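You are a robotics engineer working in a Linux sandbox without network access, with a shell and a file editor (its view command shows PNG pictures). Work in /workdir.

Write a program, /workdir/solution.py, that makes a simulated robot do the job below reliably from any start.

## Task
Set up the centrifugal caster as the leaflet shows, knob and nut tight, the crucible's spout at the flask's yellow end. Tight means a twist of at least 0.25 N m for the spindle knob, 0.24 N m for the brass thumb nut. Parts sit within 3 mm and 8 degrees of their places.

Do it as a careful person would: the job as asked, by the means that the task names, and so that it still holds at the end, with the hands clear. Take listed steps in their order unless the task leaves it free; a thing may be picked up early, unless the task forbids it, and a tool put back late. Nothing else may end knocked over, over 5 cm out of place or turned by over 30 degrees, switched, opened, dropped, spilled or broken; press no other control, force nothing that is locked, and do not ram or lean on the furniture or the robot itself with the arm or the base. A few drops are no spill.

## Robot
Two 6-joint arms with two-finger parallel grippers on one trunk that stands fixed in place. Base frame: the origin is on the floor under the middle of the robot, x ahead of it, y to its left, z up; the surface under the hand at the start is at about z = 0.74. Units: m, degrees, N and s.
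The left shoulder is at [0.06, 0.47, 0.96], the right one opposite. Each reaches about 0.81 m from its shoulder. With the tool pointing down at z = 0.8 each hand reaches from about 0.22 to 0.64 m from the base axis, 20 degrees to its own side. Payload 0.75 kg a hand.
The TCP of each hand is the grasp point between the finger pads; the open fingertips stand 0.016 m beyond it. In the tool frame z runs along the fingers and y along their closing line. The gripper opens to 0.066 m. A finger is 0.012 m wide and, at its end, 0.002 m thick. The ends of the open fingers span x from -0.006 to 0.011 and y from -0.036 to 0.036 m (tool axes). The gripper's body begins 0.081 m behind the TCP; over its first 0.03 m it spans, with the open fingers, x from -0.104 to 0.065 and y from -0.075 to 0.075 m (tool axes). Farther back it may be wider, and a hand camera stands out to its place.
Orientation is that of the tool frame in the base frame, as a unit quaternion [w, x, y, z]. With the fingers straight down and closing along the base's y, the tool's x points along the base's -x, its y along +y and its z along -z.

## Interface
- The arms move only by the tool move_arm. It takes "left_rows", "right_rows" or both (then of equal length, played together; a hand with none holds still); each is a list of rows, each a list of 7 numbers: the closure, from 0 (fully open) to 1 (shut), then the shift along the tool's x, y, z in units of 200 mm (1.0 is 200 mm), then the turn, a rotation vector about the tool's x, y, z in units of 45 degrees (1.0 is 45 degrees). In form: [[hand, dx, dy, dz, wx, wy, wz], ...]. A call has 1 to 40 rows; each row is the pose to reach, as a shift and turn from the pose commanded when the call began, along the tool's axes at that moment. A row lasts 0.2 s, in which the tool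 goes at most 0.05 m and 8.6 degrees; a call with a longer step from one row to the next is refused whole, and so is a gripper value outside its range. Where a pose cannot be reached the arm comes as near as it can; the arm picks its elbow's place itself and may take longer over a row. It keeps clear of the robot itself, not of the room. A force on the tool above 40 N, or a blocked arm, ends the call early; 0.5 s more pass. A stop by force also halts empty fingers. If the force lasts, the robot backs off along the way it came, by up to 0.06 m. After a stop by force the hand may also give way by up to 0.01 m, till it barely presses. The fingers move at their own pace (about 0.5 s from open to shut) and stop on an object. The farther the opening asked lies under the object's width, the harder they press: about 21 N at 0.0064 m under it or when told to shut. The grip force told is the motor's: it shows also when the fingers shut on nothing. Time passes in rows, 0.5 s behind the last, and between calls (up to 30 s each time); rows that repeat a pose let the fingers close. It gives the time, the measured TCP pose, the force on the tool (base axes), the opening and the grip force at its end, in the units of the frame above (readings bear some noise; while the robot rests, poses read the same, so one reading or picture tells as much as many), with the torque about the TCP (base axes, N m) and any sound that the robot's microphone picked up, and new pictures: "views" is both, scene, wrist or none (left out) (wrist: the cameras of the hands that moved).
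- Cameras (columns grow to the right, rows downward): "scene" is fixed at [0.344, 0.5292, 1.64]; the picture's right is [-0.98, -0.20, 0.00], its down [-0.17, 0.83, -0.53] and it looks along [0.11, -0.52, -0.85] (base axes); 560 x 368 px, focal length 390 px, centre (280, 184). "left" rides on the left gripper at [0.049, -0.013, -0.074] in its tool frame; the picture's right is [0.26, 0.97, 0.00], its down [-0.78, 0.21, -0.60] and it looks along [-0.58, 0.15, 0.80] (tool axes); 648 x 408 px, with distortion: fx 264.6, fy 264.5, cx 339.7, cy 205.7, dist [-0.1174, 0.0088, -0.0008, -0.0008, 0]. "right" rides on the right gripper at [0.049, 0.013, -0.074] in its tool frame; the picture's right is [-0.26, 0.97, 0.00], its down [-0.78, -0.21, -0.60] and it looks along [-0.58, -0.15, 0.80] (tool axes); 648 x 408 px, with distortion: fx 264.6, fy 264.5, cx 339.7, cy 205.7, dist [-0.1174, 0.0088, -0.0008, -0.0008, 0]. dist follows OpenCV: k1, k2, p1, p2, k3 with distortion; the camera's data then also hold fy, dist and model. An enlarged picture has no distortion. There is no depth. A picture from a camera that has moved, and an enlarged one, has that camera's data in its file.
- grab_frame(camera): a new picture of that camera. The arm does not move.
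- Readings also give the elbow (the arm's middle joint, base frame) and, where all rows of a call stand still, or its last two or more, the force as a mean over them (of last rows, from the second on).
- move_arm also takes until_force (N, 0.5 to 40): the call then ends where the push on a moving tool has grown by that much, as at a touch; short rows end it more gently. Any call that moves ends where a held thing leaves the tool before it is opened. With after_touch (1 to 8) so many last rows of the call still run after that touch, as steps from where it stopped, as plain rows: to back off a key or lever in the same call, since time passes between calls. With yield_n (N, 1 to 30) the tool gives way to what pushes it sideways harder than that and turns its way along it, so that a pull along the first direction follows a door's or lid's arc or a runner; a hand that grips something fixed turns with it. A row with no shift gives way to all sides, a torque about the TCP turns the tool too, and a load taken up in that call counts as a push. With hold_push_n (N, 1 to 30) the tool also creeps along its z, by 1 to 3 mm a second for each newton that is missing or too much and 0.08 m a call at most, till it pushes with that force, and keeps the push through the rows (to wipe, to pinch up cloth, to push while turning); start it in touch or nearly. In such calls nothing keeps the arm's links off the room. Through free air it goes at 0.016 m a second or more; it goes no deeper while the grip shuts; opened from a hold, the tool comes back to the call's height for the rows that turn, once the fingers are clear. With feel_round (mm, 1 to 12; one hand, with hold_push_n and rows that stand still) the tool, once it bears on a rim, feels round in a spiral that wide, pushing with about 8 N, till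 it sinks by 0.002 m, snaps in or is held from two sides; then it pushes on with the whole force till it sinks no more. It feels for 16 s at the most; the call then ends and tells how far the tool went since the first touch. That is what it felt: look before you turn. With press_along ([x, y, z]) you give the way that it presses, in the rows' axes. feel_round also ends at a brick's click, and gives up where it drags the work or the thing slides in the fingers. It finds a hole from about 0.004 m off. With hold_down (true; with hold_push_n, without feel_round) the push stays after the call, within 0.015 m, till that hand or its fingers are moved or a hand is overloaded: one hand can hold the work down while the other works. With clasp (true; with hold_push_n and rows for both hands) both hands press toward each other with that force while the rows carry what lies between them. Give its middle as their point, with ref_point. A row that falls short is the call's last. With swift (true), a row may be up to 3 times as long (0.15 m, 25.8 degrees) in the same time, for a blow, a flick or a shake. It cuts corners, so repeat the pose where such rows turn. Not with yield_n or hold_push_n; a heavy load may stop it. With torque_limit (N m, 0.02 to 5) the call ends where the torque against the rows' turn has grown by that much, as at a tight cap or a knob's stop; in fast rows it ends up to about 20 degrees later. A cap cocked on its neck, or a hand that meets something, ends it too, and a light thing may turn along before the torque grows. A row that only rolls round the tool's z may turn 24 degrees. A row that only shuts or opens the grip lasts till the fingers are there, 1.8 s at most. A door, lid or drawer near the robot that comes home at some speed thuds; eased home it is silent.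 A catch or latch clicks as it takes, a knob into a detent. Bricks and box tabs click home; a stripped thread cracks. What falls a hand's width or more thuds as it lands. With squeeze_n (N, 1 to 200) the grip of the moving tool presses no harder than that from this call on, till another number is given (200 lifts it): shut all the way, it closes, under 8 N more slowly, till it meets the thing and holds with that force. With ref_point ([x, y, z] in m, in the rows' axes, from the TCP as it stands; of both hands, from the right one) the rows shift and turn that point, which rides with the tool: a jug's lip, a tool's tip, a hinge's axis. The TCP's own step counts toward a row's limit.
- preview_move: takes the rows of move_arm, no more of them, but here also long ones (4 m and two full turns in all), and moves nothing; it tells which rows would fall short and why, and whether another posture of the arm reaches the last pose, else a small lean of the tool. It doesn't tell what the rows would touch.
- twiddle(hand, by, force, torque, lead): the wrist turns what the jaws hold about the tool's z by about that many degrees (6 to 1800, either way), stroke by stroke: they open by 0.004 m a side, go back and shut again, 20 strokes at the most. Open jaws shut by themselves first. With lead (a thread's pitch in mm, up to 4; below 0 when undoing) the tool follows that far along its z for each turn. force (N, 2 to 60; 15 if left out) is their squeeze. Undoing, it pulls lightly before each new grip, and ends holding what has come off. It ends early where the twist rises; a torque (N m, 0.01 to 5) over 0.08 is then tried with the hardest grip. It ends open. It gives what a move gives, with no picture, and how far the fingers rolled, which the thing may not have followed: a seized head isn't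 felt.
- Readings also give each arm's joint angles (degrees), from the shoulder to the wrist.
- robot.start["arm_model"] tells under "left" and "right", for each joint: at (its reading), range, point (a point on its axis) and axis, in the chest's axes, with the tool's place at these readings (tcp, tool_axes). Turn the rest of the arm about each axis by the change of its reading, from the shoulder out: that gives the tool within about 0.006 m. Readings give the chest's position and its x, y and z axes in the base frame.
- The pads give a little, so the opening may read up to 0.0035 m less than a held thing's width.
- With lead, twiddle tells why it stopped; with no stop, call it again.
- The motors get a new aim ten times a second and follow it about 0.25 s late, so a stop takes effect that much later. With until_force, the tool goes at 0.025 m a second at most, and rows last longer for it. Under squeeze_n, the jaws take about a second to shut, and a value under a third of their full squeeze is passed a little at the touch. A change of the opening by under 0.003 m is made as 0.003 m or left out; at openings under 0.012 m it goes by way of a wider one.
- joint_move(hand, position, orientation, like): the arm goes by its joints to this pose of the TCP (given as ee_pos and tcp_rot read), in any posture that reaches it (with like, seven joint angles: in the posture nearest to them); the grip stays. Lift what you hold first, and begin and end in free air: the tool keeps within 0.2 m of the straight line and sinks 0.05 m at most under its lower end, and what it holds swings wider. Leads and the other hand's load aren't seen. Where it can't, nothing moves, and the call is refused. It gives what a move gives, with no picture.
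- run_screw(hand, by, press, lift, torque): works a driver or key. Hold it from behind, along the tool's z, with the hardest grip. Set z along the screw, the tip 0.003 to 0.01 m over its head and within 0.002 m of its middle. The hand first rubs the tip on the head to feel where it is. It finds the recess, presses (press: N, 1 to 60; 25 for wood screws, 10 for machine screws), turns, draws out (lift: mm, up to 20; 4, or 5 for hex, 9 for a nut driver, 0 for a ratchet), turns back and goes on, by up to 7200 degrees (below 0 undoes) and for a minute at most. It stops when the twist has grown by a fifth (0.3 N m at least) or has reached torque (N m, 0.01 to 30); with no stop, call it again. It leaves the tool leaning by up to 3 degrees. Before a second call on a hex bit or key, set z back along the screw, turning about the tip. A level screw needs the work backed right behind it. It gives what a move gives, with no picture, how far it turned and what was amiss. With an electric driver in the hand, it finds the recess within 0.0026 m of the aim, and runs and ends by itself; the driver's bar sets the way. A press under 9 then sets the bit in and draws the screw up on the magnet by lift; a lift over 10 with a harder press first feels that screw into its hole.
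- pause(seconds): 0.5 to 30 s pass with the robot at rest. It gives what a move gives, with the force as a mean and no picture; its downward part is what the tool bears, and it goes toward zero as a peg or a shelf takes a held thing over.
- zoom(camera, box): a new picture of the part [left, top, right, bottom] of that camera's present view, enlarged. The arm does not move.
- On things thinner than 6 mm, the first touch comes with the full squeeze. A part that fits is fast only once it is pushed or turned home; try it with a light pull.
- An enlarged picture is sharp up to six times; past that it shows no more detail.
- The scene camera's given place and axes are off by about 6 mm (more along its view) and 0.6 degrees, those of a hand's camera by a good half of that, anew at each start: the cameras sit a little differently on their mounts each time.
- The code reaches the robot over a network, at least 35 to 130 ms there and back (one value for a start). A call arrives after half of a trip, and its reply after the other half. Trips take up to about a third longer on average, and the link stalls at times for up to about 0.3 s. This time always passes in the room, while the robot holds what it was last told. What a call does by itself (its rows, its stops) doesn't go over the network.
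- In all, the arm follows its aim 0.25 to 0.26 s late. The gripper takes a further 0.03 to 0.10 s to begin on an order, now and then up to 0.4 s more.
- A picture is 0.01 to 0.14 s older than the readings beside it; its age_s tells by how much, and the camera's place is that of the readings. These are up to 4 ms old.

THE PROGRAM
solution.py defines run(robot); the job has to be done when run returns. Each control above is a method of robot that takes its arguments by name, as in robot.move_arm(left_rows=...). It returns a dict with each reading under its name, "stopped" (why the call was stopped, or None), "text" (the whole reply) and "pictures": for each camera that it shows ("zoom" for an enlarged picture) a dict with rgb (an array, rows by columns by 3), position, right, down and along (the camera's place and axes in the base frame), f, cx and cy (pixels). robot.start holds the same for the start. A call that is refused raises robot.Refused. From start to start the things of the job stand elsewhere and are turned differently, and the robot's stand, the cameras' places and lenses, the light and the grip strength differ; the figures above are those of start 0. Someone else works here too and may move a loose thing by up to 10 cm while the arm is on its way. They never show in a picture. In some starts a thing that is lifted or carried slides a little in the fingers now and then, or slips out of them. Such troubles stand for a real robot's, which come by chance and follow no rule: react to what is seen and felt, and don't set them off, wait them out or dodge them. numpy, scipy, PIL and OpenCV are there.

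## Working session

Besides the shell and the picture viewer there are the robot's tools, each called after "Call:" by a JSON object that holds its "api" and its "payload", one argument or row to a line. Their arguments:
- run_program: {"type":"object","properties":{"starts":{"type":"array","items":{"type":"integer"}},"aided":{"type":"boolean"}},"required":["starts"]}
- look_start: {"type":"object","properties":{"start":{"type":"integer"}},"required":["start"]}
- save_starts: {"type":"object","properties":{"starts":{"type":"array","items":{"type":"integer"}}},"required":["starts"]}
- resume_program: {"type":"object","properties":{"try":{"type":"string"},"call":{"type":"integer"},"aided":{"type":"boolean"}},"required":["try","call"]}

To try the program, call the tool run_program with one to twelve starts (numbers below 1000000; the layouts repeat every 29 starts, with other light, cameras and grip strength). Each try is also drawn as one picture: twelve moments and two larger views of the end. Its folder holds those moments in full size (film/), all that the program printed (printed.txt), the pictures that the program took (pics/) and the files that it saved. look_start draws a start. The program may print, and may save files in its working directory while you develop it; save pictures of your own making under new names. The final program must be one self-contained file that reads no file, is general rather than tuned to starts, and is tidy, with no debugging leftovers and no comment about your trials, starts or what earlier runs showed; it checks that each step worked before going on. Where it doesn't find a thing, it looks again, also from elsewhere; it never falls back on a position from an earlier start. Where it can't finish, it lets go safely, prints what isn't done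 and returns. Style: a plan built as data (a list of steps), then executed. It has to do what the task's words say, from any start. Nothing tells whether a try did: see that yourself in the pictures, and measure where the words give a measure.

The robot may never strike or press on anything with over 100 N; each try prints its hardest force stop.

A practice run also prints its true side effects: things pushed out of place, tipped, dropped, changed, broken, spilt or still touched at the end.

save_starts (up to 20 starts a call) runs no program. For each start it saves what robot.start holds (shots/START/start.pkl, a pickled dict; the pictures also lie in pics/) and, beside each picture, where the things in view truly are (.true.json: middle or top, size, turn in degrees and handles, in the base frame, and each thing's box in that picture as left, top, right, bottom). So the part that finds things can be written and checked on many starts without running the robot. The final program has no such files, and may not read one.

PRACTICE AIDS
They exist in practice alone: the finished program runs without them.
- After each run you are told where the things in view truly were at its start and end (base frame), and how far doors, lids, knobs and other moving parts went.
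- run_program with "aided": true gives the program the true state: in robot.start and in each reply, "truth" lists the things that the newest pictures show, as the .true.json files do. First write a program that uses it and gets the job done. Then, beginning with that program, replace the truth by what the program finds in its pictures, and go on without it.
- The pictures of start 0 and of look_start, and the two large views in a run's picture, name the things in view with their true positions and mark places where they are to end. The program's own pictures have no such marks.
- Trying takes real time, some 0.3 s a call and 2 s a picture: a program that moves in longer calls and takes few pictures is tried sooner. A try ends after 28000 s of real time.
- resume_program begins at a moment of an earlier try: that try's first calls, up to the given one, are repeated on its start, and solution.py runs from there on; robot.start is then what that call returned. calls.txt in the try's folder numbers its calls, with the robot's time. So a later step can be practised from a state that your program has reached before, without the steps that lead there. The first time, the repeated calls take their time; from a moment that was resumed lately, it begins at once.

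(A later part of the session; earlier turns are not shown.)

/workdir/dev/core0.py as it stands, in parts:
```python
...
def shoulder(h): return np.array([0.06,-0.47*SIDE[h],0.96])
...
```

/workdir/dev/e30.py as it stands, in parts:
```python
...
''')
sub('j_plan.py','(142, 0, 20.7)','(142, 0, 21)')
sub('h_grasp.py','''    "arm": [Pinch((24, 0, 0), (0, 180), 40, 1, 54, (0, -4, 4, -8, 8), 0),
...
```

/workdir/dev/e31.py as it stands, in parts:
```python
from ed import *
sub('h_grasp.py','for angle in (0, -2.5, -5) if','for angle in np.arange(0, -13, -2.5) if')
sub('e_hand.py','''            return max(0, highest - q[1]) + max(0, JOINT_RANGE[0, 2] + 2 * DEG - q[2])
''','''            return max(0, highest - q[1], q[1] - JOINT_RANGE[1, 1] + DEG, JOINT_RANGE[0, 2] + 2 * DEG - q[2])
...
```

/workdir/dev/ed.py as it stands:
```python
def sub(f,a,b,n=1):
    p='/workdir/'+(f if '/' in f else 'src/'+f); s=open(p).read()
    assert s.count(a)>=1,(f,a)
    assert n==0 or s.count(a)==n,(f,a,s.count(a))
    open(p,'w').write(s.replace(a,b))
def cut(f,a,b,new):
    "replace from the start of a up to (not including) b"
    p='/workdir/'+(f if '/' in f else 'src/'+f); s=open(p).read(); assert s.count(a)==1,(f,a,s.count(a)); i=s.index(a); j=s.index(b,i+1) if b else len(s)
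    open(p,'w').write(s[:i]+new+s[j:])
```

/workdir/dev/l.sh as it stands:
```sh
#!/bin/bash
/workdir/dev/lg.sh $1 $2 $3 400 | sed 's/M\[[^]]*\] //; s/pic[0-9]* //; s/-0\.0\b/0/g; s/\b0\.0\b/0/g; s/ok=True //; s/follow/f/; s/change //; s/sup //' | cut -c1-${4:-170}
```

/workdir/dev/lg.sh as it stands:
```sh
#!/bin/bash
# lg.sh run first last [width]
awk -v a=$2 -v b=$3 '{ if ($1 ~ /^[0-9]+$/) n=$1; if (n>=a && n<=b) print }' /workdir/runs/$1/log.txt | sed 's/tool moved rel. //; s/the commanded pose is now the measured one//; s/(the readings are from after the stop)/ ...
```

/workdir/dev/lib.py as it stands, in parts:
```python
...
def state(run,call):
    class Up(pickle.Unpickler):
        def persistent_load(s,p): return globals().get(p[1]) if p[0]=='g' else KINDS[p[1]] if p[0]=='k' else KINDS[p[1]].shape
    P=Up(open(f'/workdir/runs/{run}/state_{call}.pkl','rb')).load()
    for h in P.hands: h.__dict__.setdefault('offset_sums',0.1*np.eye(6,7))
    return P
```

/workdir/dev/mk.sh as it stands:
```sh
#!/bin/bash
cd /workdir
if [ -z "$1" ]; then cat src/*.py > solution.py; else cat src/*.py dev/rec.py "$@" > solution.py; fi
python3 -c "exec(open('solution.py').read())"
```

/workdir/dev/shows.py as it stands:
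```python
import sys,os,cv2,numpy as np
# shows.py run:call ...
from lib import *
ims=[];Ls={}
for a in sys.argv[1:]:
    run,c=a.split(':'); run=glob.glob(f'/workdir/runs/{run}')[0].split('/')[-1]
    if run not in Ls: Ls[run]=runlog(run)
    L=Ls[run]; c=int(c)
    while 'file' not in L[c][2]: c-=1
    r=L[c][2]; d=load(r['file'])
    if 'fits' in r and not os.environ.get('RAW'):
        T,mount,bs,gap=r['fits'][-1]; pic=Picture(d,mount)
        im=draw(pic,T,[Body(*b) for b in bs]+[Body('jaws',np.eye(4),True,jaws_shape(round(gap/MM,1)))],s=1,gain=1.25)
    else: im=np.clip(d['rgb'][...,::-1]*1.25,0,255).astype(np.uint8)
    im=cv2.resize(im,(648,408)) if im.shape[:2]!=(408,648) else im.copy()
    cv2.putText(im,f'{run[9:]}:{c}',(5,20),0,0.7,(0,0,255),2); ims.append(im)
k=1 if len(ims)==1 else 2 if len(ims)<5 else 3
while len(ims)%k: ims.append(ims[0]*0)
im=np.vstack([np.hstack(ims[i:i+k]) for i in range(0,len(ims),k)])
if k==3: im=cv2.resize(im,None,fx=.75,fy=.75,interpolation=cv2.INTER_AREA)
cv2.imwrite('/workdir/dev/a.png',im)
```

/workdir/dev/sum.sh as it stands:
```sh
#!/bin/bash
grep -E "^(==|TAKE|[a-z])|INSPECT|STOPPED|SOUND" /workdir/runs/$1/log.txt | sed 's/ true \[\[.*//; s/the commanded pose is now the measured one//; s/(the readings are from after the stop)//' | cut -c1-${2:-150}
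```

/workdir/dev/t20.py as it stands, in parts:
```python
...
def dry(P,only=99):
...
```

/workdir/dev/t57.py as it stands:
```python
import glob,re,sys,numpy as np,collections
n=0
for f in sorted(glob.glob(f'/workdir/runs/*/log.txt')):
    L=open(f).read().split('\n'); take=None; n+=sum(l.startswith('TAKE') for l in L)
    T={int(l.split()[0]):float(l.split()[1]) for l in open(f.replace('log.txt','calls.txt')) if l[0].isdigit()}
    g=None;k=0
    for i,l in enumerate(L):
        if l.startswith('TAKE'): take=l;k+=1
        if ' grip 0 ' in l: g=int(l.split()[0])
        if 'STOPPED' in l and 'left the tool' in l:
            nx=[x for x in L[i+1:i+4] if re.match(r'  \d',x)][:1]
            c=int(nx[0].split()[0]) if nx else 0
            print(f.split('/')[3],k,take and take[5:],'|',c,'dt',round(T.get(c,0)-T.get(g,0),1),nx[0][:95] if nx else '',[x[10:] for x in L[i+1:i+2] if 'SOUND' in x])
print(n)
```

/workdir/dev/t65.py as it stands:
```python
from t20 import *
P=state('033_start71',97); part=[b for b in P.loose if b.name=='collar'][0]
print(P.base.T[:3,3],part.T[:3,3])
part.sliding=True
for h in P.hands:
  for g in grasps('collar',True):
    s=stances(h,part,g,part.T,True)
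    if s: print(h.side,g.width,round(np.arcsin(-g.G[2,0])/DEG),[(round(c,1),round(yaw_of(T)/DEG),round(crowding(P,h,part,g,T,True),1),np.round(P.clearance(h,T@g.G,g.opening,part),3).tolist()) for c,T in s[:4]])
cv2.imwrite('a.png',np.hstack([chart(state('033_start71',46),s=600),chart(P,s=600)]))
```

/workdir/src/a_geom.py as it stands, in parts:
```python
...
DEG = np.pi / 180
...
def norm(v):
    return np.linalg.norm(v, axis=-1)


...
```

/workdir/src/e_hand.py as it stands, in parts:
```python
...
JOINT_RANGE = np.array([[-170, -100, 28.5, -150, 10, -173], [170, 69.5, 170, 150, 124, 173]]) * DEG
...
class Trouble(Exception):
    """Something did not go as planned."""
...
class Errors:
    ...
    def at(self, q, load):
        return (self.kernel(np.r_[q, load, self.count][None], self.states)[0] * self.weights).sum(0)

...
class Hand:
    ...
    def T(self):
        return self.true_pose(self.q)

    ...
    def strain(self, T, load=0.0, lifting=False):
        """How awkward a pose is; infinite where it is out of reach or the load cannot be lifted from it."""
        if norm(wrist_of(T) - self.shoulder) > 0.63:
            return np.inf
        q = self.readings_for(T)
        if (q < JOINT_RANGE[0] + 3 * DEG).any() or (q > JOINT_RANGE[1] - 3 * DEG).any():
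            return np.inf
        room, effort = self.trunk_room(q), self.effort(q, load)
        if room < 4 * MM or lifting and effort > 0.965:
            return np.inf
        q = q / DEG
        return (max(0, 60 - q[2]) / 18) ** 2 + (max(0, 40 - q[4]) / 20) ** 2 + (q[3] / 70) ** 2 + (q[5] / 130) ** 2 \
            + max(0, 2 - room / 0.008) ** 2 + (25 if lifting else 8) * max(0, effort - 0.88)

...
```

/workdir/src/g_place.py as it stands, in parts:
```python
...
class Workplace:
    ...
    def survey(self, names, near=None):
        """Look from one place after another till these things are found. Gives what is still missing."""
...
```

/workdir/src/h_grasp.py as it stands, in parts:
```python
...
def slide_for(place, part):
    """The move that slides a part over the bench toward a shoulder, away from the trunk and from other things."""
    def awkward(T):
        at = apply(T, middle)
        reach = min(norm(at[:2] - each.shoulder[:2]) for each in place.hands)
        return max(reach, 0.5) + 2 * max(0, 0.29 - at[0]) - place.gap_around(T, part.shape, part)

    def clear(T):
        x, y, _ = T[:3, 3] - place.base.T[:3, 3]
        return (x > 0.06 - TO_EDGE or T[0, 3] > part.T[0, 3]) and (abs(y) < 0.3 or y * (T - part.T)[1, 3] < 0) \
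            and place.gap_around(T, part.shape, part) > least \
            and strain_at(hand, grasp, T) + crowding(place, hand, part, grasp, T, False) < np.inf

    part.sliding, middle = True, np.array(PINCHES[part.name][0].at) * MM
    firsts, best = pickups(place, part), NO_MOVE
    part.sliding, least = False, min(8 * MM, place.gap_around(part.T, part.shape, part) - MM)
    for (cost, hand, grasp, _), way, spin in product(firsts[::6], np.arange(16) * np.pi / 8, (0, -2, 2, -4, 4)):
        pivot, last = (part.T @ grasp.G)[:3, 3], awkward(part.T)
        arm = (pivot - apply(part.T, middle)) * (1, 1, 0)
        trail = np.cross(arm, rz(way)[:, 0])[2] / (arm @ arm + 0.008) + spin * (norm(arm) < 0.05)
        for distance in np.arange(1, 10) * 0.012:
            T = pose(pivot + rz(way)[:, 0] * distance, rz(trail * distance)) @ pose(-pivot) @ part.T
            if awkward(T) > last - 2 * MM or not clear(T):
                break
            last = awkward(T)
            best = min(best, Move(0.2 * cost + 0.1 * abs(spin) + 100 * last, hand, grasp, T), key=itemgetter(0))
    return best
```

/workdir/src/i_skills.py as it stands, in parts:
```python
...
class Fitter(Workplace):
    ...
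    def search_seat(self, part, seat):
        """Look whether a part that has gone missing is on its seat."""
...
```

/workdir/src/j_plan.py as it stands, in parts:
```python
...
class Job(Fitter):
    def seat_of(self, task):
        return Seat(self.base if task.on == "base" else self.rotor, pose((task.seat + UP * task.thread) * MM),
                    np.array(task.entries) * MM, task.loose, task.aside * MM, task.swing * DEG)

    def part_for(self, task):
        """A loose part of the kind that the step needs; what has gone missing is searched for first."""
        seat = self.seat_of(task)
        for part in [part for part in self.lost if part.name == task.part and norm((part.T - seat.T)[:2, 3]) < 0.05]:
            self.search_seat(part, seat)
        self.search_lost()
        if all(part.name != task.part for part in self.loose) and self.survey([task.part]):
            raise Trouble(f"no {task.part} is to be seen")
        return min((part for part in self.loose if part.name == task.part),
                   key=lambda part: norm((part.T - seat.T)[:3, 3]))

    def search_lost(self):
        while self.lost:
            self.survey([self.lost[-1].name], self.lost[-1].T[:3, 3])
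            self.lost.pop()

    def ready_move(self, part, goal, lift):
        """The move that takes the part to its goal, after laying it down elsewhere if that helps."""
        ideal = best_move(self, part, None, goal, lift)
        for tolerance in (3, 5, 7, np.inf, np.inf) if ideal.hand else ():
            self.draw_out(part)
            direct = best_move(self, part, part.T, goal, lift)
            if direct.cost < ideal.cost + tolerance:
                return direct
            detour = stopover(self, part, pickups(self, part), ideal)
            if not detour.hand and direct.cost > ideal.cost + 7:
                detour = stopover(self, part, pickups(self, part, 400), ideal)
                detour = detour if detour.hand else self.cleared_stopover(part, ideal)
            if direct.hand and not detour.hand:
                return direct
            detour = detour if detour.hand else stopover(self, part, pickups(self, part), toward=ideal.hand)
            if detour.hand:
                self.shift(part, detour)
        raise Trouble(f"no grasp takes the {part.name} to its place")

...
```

View /workdir/dev/a.png

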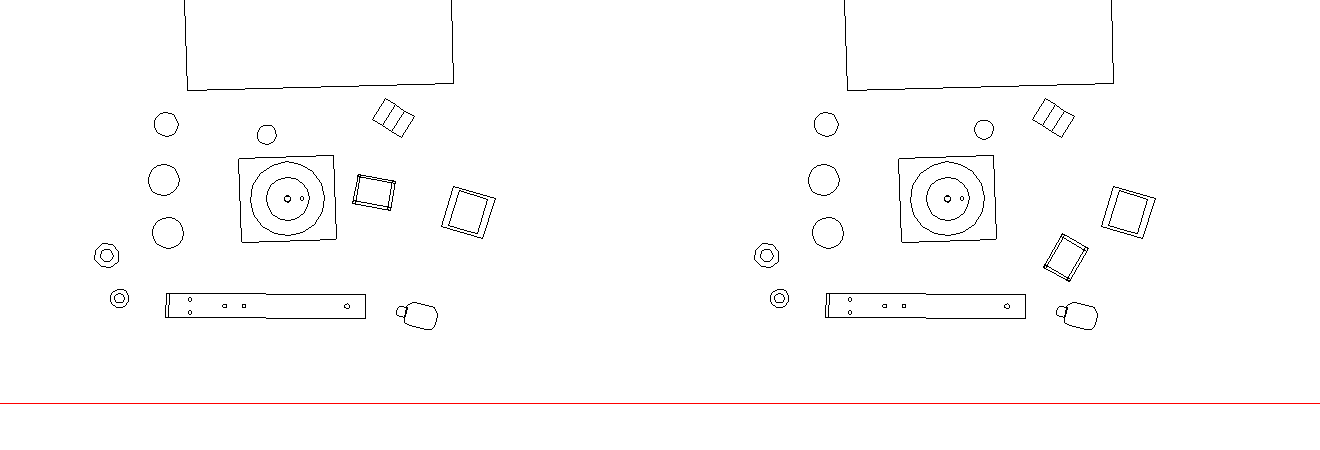

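```bash
cd /workdir/dev && python3 - <<'E'
from ed import *
sub('e_hand.py','''        if (q < JOINT_RANGE[0] + 3 * DEG).any() or (q > JOINT_RANGE[1] - 3 * DEG).any():''','''        if (q < JOINT_RANGE[0] + 3 * DEG).any() or (q > JOINT_RANGE[1] - np.array([3, 1, 3, 3, 3, 3]) * DEG).any():''')
sub('e_hand.py','''        return (max(0, 60 - q[2]) / 18) ** 2 + (max(0, 40 - q[4]) / 20) ** 2 + (q[3] / 70) ** 2 + (q[5] / 130) ** 2 \\
            + max(0, 2 - room / 0.008) ** 2 + (25 if lifting else 8) * max(0, effort - 0.88)''','''        nearness = np.maximum(0, [q[1] - 66.5, (60 - q[2]) / 18, abs(q[3]) / 70, (40 - q[4]) / 20, abs(q[5]) / 130,
                                  2 - room / 0.008])
        return nearness @ nearness + (25 if lifting else 8) * max(0, effort - 0.88)''')
E
python3 t65.py; python3 - <<'E'
from t20 import *
print(dry(state('033_start71',97)))
print(dry(state('033_start71',46)))
E
../dev/sum.sh 033_start64 | tail -32
```

```text
[0.5185 0.0708 0.74  ] [0.6339 0.0098 0.74  ]
right 0.032 48 [(np.float64(1.8), 44, inf, [-0.002, -0.001]), (np.float64(3.4), 29, inf, [-0.016, -0.007])]
right 0.0 44 [(np.float64(4.1), 44, np.float64(1.5), [0.018, 0.005])]
right 0.0 44 [(np.float64(3.5), 44, inf, [0.015, -0.003])]
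right 0.0 44 [(np.float64(3.6), 29, np.float64(2.6), [0.011, 0.003])]
right 0.0 48 [(np.float64(1.7), 44, inf, [0.016, 0.002]), (np.float64(2.4), 29, inf, [0.008, -0.002])]
right 0.0 48 [(np.float64(1.8), 44, inf, [0.013, -0.005]), (np.float64(2.2), 59, np.float64(0.3), [0.013, 0.011])]
right 0.0 48 [(np.float64(1.8), 44, np.float64(0.9), [0.019, 0.008]), (np.float64(1.8), 29, inf, [0.01, 0.003])]
slide <collar r71.7 w0 l44 to [0.63 0.02] y-2> | **collar no pick** <cradle r1.3 w40 l28 to [ 0.38 -0.03] y90>
slide <collar l60.8 w0 l32 to [0.63 0.21] y-4> <collar l0.7 w32 l20 to [0.56 0.37] y45> <carriage r1.6 w50 l12 to [ 0.42 -0.13] y-30> | <cradle r1.5 w40 l28 to [ 0.36 -0.03] y90>
TAKE small weight l cost 0.0 w40 lean 8 cant 0 slant 0 at (324.6 97.6 740.0) to (451.1 155.0 838.3)
   STOPPED move_arm stopped in row 6 (left hand): the held thing left the tool; 
fit the small weight: the left arm stopped: stopped in row 6 (left hand): the held thing left the tool; 
== RECOVER: call 436 t=716.7
TAKE small weight l cost 0.0 w40 lean 8 cant 0 slant 0 at (313.5 90.5 740.0) to (451.1 155.0 838.3)
   SOUND heard: thud
fit the small weight: dropped
== RECOVER: call 459 t=746.9
  INSPECT small weight miss (-5.0 -8.5 26.2)(20.9 -16.7 0.5) sup 0.71
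TAKE small weight l cost 0.2 w40 lean -0 cant -0 slant 0 at (442.5 160.5 864.8) to (450.7 155.0 838.6)
fit the small weight: the small weight is not where it was
== RECOVER: call 470 t=759.1
  INSPECT small weight miss (-4.8 -8.5 26.2)(19.3 -18.1 -0.1) sup 0.73
TAKE small weight l cost 0.2 w40 lean -0 cant -0 slant 0 at (442.4 160.4 864.8) to (450.6 155.1 838.6)
fit the small weight: the small weight is not where it was
== RECOVER: call 480 t=771.1
  INSPECT small weight miss (-4.7 -10.1 27.2)(18.6 -19.5 -0.4) sup 0.77
TAKE small weight l cost 0.2 w40 lean -0 cant -0 slant 0 at (440.8 160.4 865.8) to (450.6 155.0 838.7)
fit the small weight: the small weight is not where it was
== RECOVER: call 490 t=782.4
  INSPECT small weight miss (-4.9 -8.5 26.7)(19.7 -17.5 0.2) sup 0.74
TAKE small weight l cost 0.2 w40 lean 0 cant -0 slant 0 at (442.4 160.6 865.3) to (450.6 155.1 838.7)
fit the small weight: the small weight is not where it was
== RECOVER: call 500 t=794.0
  INSPECT small weight miss (-6.8 -8.5 27.1)(24.6 -6.0 -1.2) sup 0.68
TAKE small weight l cost 0.2 w40 lean 0 cant -0 slant 0 at (442.5 162.4 865.7) to (450.6 155.1 838.7)
fit the small weight: the small weight is not where it was
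== RECOVER: call 510 t=805.6
  INSPECT small weight miss (-6.9 -8.5 27.4)(24.7 -6.4 -1.2) sup 0.73
TAKE small weight l cost 0.2 w40 lean 0 cant -0 slant 0 at (442.5 162.6 866.0) to (450.6 155.1 838.6)
fit the small weight: the small weight is not where it was
== RECOVER: call 520 t=816.4
```

```bash
cd /workdir/dev && ../dev/l.sh 033_start64 459 472 200; python3 shows.py 033_start64:465 033_start64:467 033_start64:470 033_start64:477
```

```text
  459 l grip 0 F(-6.5 5.5 -0.3) gap 0/21.1
fit the small weight: dropped
== RECOVER: call 459 t=746.9
  460 l grip 12 F(-3.0 2.3 1.1) gap 12.0/0.1
  461 l grip 66 F(-3.8 3.9 -0.2) gap 65.8/0.1
  462 l f 6 to (451.9 154.0 914.8) miss (1.4 -1.6 -0.3)(-0.1 -0.3 -0.2) F(4.4 -3.7 0.8) gap 65.8/0.1
  463 l arm 0.87/423 (0.7 -0.3 -0.7)(0 -0.1 -0.2)
  464 l f 5 to (452.9 152.1 939.0) miss (-0.8 0.6 1.3)(-0.2 0 0.2) F(-2.3 2.2 -2.0) gap 65.8/0.1
  465 l arm 0.90/374 (-0.1 0.1 0)(0 0 0)
  466 l small weight ok=False 0.23/166 (0 0 0)(0 0 0)
  467 l small weight 0.71/150 (-1.1 0.1 0.2)(0 -1.0 0.3)
  INSPECT small weight miss (-5.0 -8.5 26.2)(20.9 -16.7 0.5) 0.71 true [[0.345, 0.123, 0.746] y25.0 t0 z[0.74, 0.752]]
TAKE small weight l cost 0.2 w40 lean -0 cant -0 slant 0 at (442.5 160.5 864.8) to (450.7 155.0 838.6)
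  468 l grip 58 F(1.7 -0.8 -0.5) gap 57.8/0.1
  469 l f 9 to (439.6 163.8 941.0) miss (-0.7 0.7 1.0)(0 0 -0.1) F(-0.3 1.7 -2.2) gap 57.8/0.1
  470 l small weight ok=False 0.40/126 (0 0 0)(0 0 0)
fit the small weight: the small weight is not where it was
== RECOVER: call 470 t=759.1
  471 l grip 66 F(-1.7 0.6 -2.2) gap 65.8/0.1
  472 l f 10 to (451.5 154.0 915.0) miss (1.5 -0.1 0)(-0.2 0.1 0) F(0 0 -1.0) gap 65.8/0
```

View /workdir/dev/a.png

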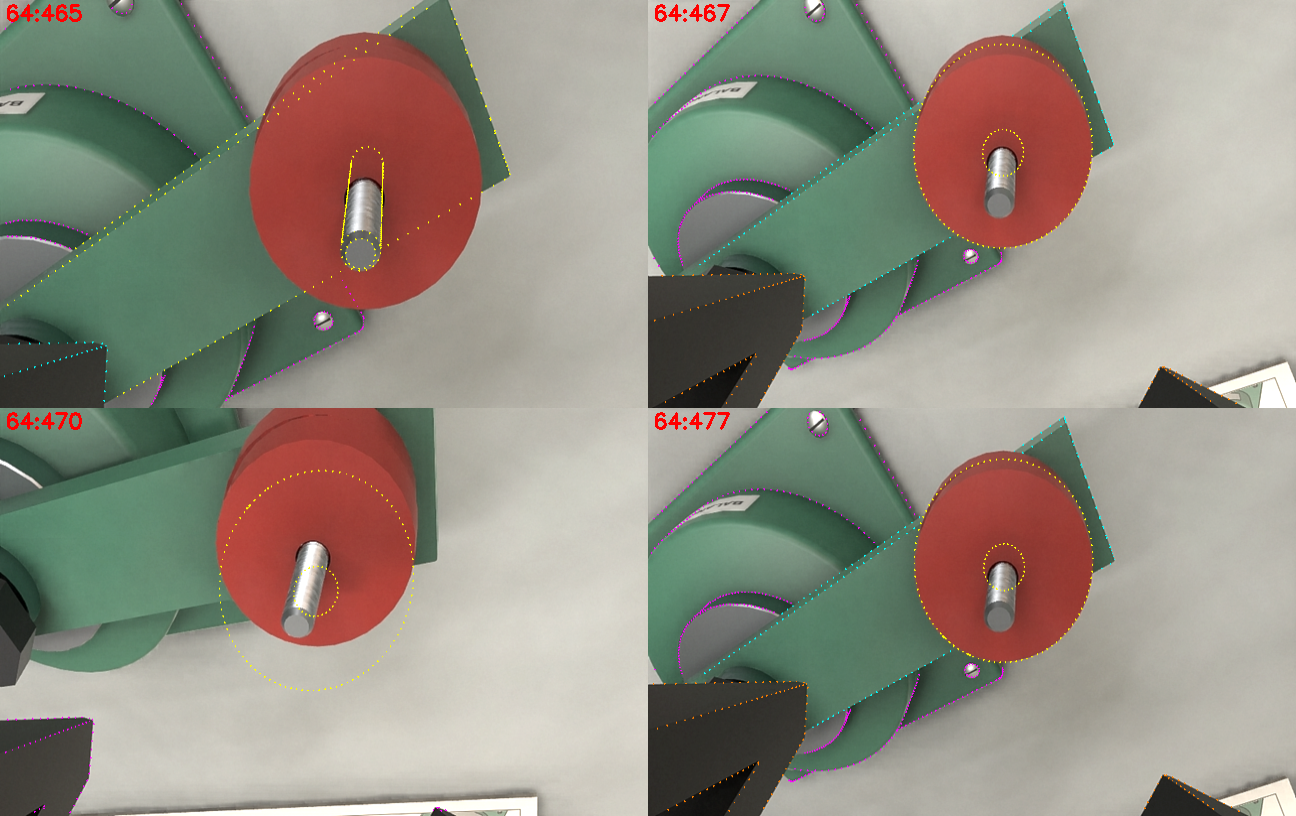

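```bash
cd /workdir/dev && python3 - <<'E'
from ed import *
cut('j_plan.py','    def part_for(self, task):','    def ready_move(','''    def part_for(self, task):
        """A loose part of the kind that the step needs. What has gone missing is searched for first."""
        seat = self.seat_of(task)
        self.search_lost()
        for part in [part for part in self.lost if part.name == task.part]:
            self.search_seat(part, seat)
        parts = [part for part in self.loose if part.name == task.part]
        if not parts:
            raise Trouble(f"no {task.part} is to be seen")
        return min(parts, key=lambda part: norm((part.T - seat.T)[:3, 3]))

    def search_lost(self):
        for part in list(self.lost):
            if not self.survey([part.name], part.T[:3, 3]):
                self.lost.remove(part)

''')
sub('h_grasp.py','''        reach = min(norm(at[:2] - each.shoulder[:2]) for each in place.hands)
''','''        reach = norm(at[:2] - hand.shoulder[:2])
''')
sub('h_grasp.py','over the bench toward a shoulder, away','over the bench toward the shoulder, away')
E
python3 - <<'E'
from t20 import *
print(dry(state('033_start71',97)))
print(dry(state('033_start71',46)))
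E
```

```text
slide <collar r64.8 w0 l44 to [ 0.59 -0.09] y12> <collar r1.1 w32 l16 to [ 0.4 -0. ] y30> | <cradle r1.3 w40 l28 to [ 0.38 -0.03] y90>
slide <collar l60.8 w0 l32 to [0.63 0.21] y-4> <collar l0.7 w32 l20 to [0.56 0.37] y45> <carriage r1.6 w50 l12 to [ 0.42 -0.13] y-30> | <cradle r1.5 w40 l28 to [ 0.36 -0.03] y90>
```

```bash
cd /workdir/dev && python3 t57.py 2>&1 | tail -30 | cut -c1-220
```

```text
014_start4 0 None | 68 dt 1.8   68 r follow 4 to (250.0 -32.6 792.7) miss (3.6 6.8 7.8)(1.3 -0.9 0.0) F(-1.0 -2.5 0.1) M[0.19 []
016_start12 0 None | 46 dt 4.4   46 l follow 13 to (516.5 40.8 898.5) miss (-131.2 12.1 -62.8)(-1.2 0.1 -1.6) F(3.4 -2.0 0.6)  []
021_start2 2 arm r cost 3.8 w40 lean 24 cant -4 slant 0 at (279.6 -15.2 740.0) to (499.9 1.9 802.0) | 132 dt 59.7   132 r follow 6 to (494.4 -33.0 893.0) miss (-26.1 -25.8 -62.8)(-7.6 8.6 -0.0) F(-0.7 -3.8 7.5 []
026_start61 8 large weight l cost 0.2 w52 lean 20 cant -0 slant 0 at (420.7 22.7 740.0) to (551.4 110.7 826.1) | 441 dt 3.8   441 l follow 5 to (420.3 23.5 859.8) miss (0.9 -2.9 5.0)(-0.9 -0.4 0.1) F(-0.9 1.1 -0.1) M[0. 
026_start68 4 arm l cost 14.1 w40 lean 43 cant 8 slant 0 at (461.7 76.1 740.0) to (598.6 43.1 802.0) | 141 dt 21.0   141 l grip 50 F(-11.6 6.3 0.4) M[-0.17, -0.13, 0.12] gap 50.3/0.0 []
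028_start48 3 arm r cost 14.2 w40 lean 43 cant -8 slant 0 at (412.1 42.6 740.0) to (611.6 12.3 802.0) | 109 dt 28.3   109 l grip 62 F(-1.6 -1.0 -1.9) M[-0.04, -0.12, 0.0] gap 62.3/0.0 []
029_start68 6 arm l cost 13.4 w40 lean 43 cant 8 slant 0 at (461.0 136.5 739.9) to (597.0 46.8 802.0) | 178 dt 56.6   178 l grip 50 F(-4.2 2.5 1.1) M[-0.08, 0.08, -0.05] gap 50.0/0.2 []
029_start68 11 small weight l cost 1.8 w40 lean 24 cant -0 slant 0 at (601.2 248.4 740.0) to (599.8 166.6 838.4) | 504 dt 1.5   504 l follow 3 to (600.2 249.1 781.2) miss (0.1 -1.0 1.8)(-0.3 -0.1 -0.2) F(2.2 -1.2 -1.6) M
031_start46 5 arm l cost 5.2 w40 lean 40 cant 4 slant 0 at (321.0 173.3 740.1) to (571.5 75.2 802.0) | 130 dt 4.1   130 l follow 4 to (320.5 193.5 843.0) miss (1.4 -0.2 6.1)(-0.1 -0.4 0.0) F(-2.4 2.0 -0.3) M[- ['eard: th
031_start60 4 collar l cost 1.0 w32 lean 28 cant 0 slant 0 at (310.9 185.1 740.0) to (497.3 0.9 814.0) | 135 dt 6.3   135 l follow 20 to (493.7 4.8 887.9) miss (-67.8 95.2 -47.8)(0.2 -0.1 47.8) F(-0.2 -0.4 0.1)  []
032_start46 1 large weight l cost 0.2 w52 lean 12 cant 0 slant 0 at (514.9 205.3 740.0) to (460.0 200.0 740.0) | 72 dt 3.4   72 l follow 1 to (515.3 203.0 777.6) miss (0.3 -0.1 -0.1)(-0.0 -0.1 -0.0) F(-0.9 1.0 -0.8) M[ [
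032_start46 4 cradle r cost 1.3 w40 lean 16 cant 0 slant 0 at (579.7 -75.7 740.0) to (500.0 -125.0 740.0) | 123 dt 1.9   123 r follow 3 to (569.2 -87.1 781.1) miss (-0.3 -0.7 -5.0)(-0.3 0.2 0.0) F(0.9 1.2 -2.3) M[0 []
033_start64 10 small weight l cost 0.0 w40 lean 8 cant 0 slant 0 at (324.6 97.6 740.0) to (451.1 155.0 838.3) | 436 dt 3.8   436 l follow 4 to (325.9 96.5 836.8) miss (-1.1 1.9 0.3)(0.0 -0.0 -0.1) F(-0.8 1.8 0.0) M[-0. [
033_start72 4 arm r cost 3.1 w40 lean 28 cant -0 slant 0 at (321.5 81.5 739.9) to (509.5 -37.5 802.0) | 177 dt 46.1   177 r grip 50 F(-2.3 -2.6 -1.0) M[-0.05, -0.02, -0.04] gap 49.7/0.1 []
739
```

```bash
cd /workdir && dev/mk.sh dev/full.py && grep -n "^MAXTROUBLE" solution.py
```

```text
2213:MAXTROUBLE=8; RESUME=None; LAST=99
```

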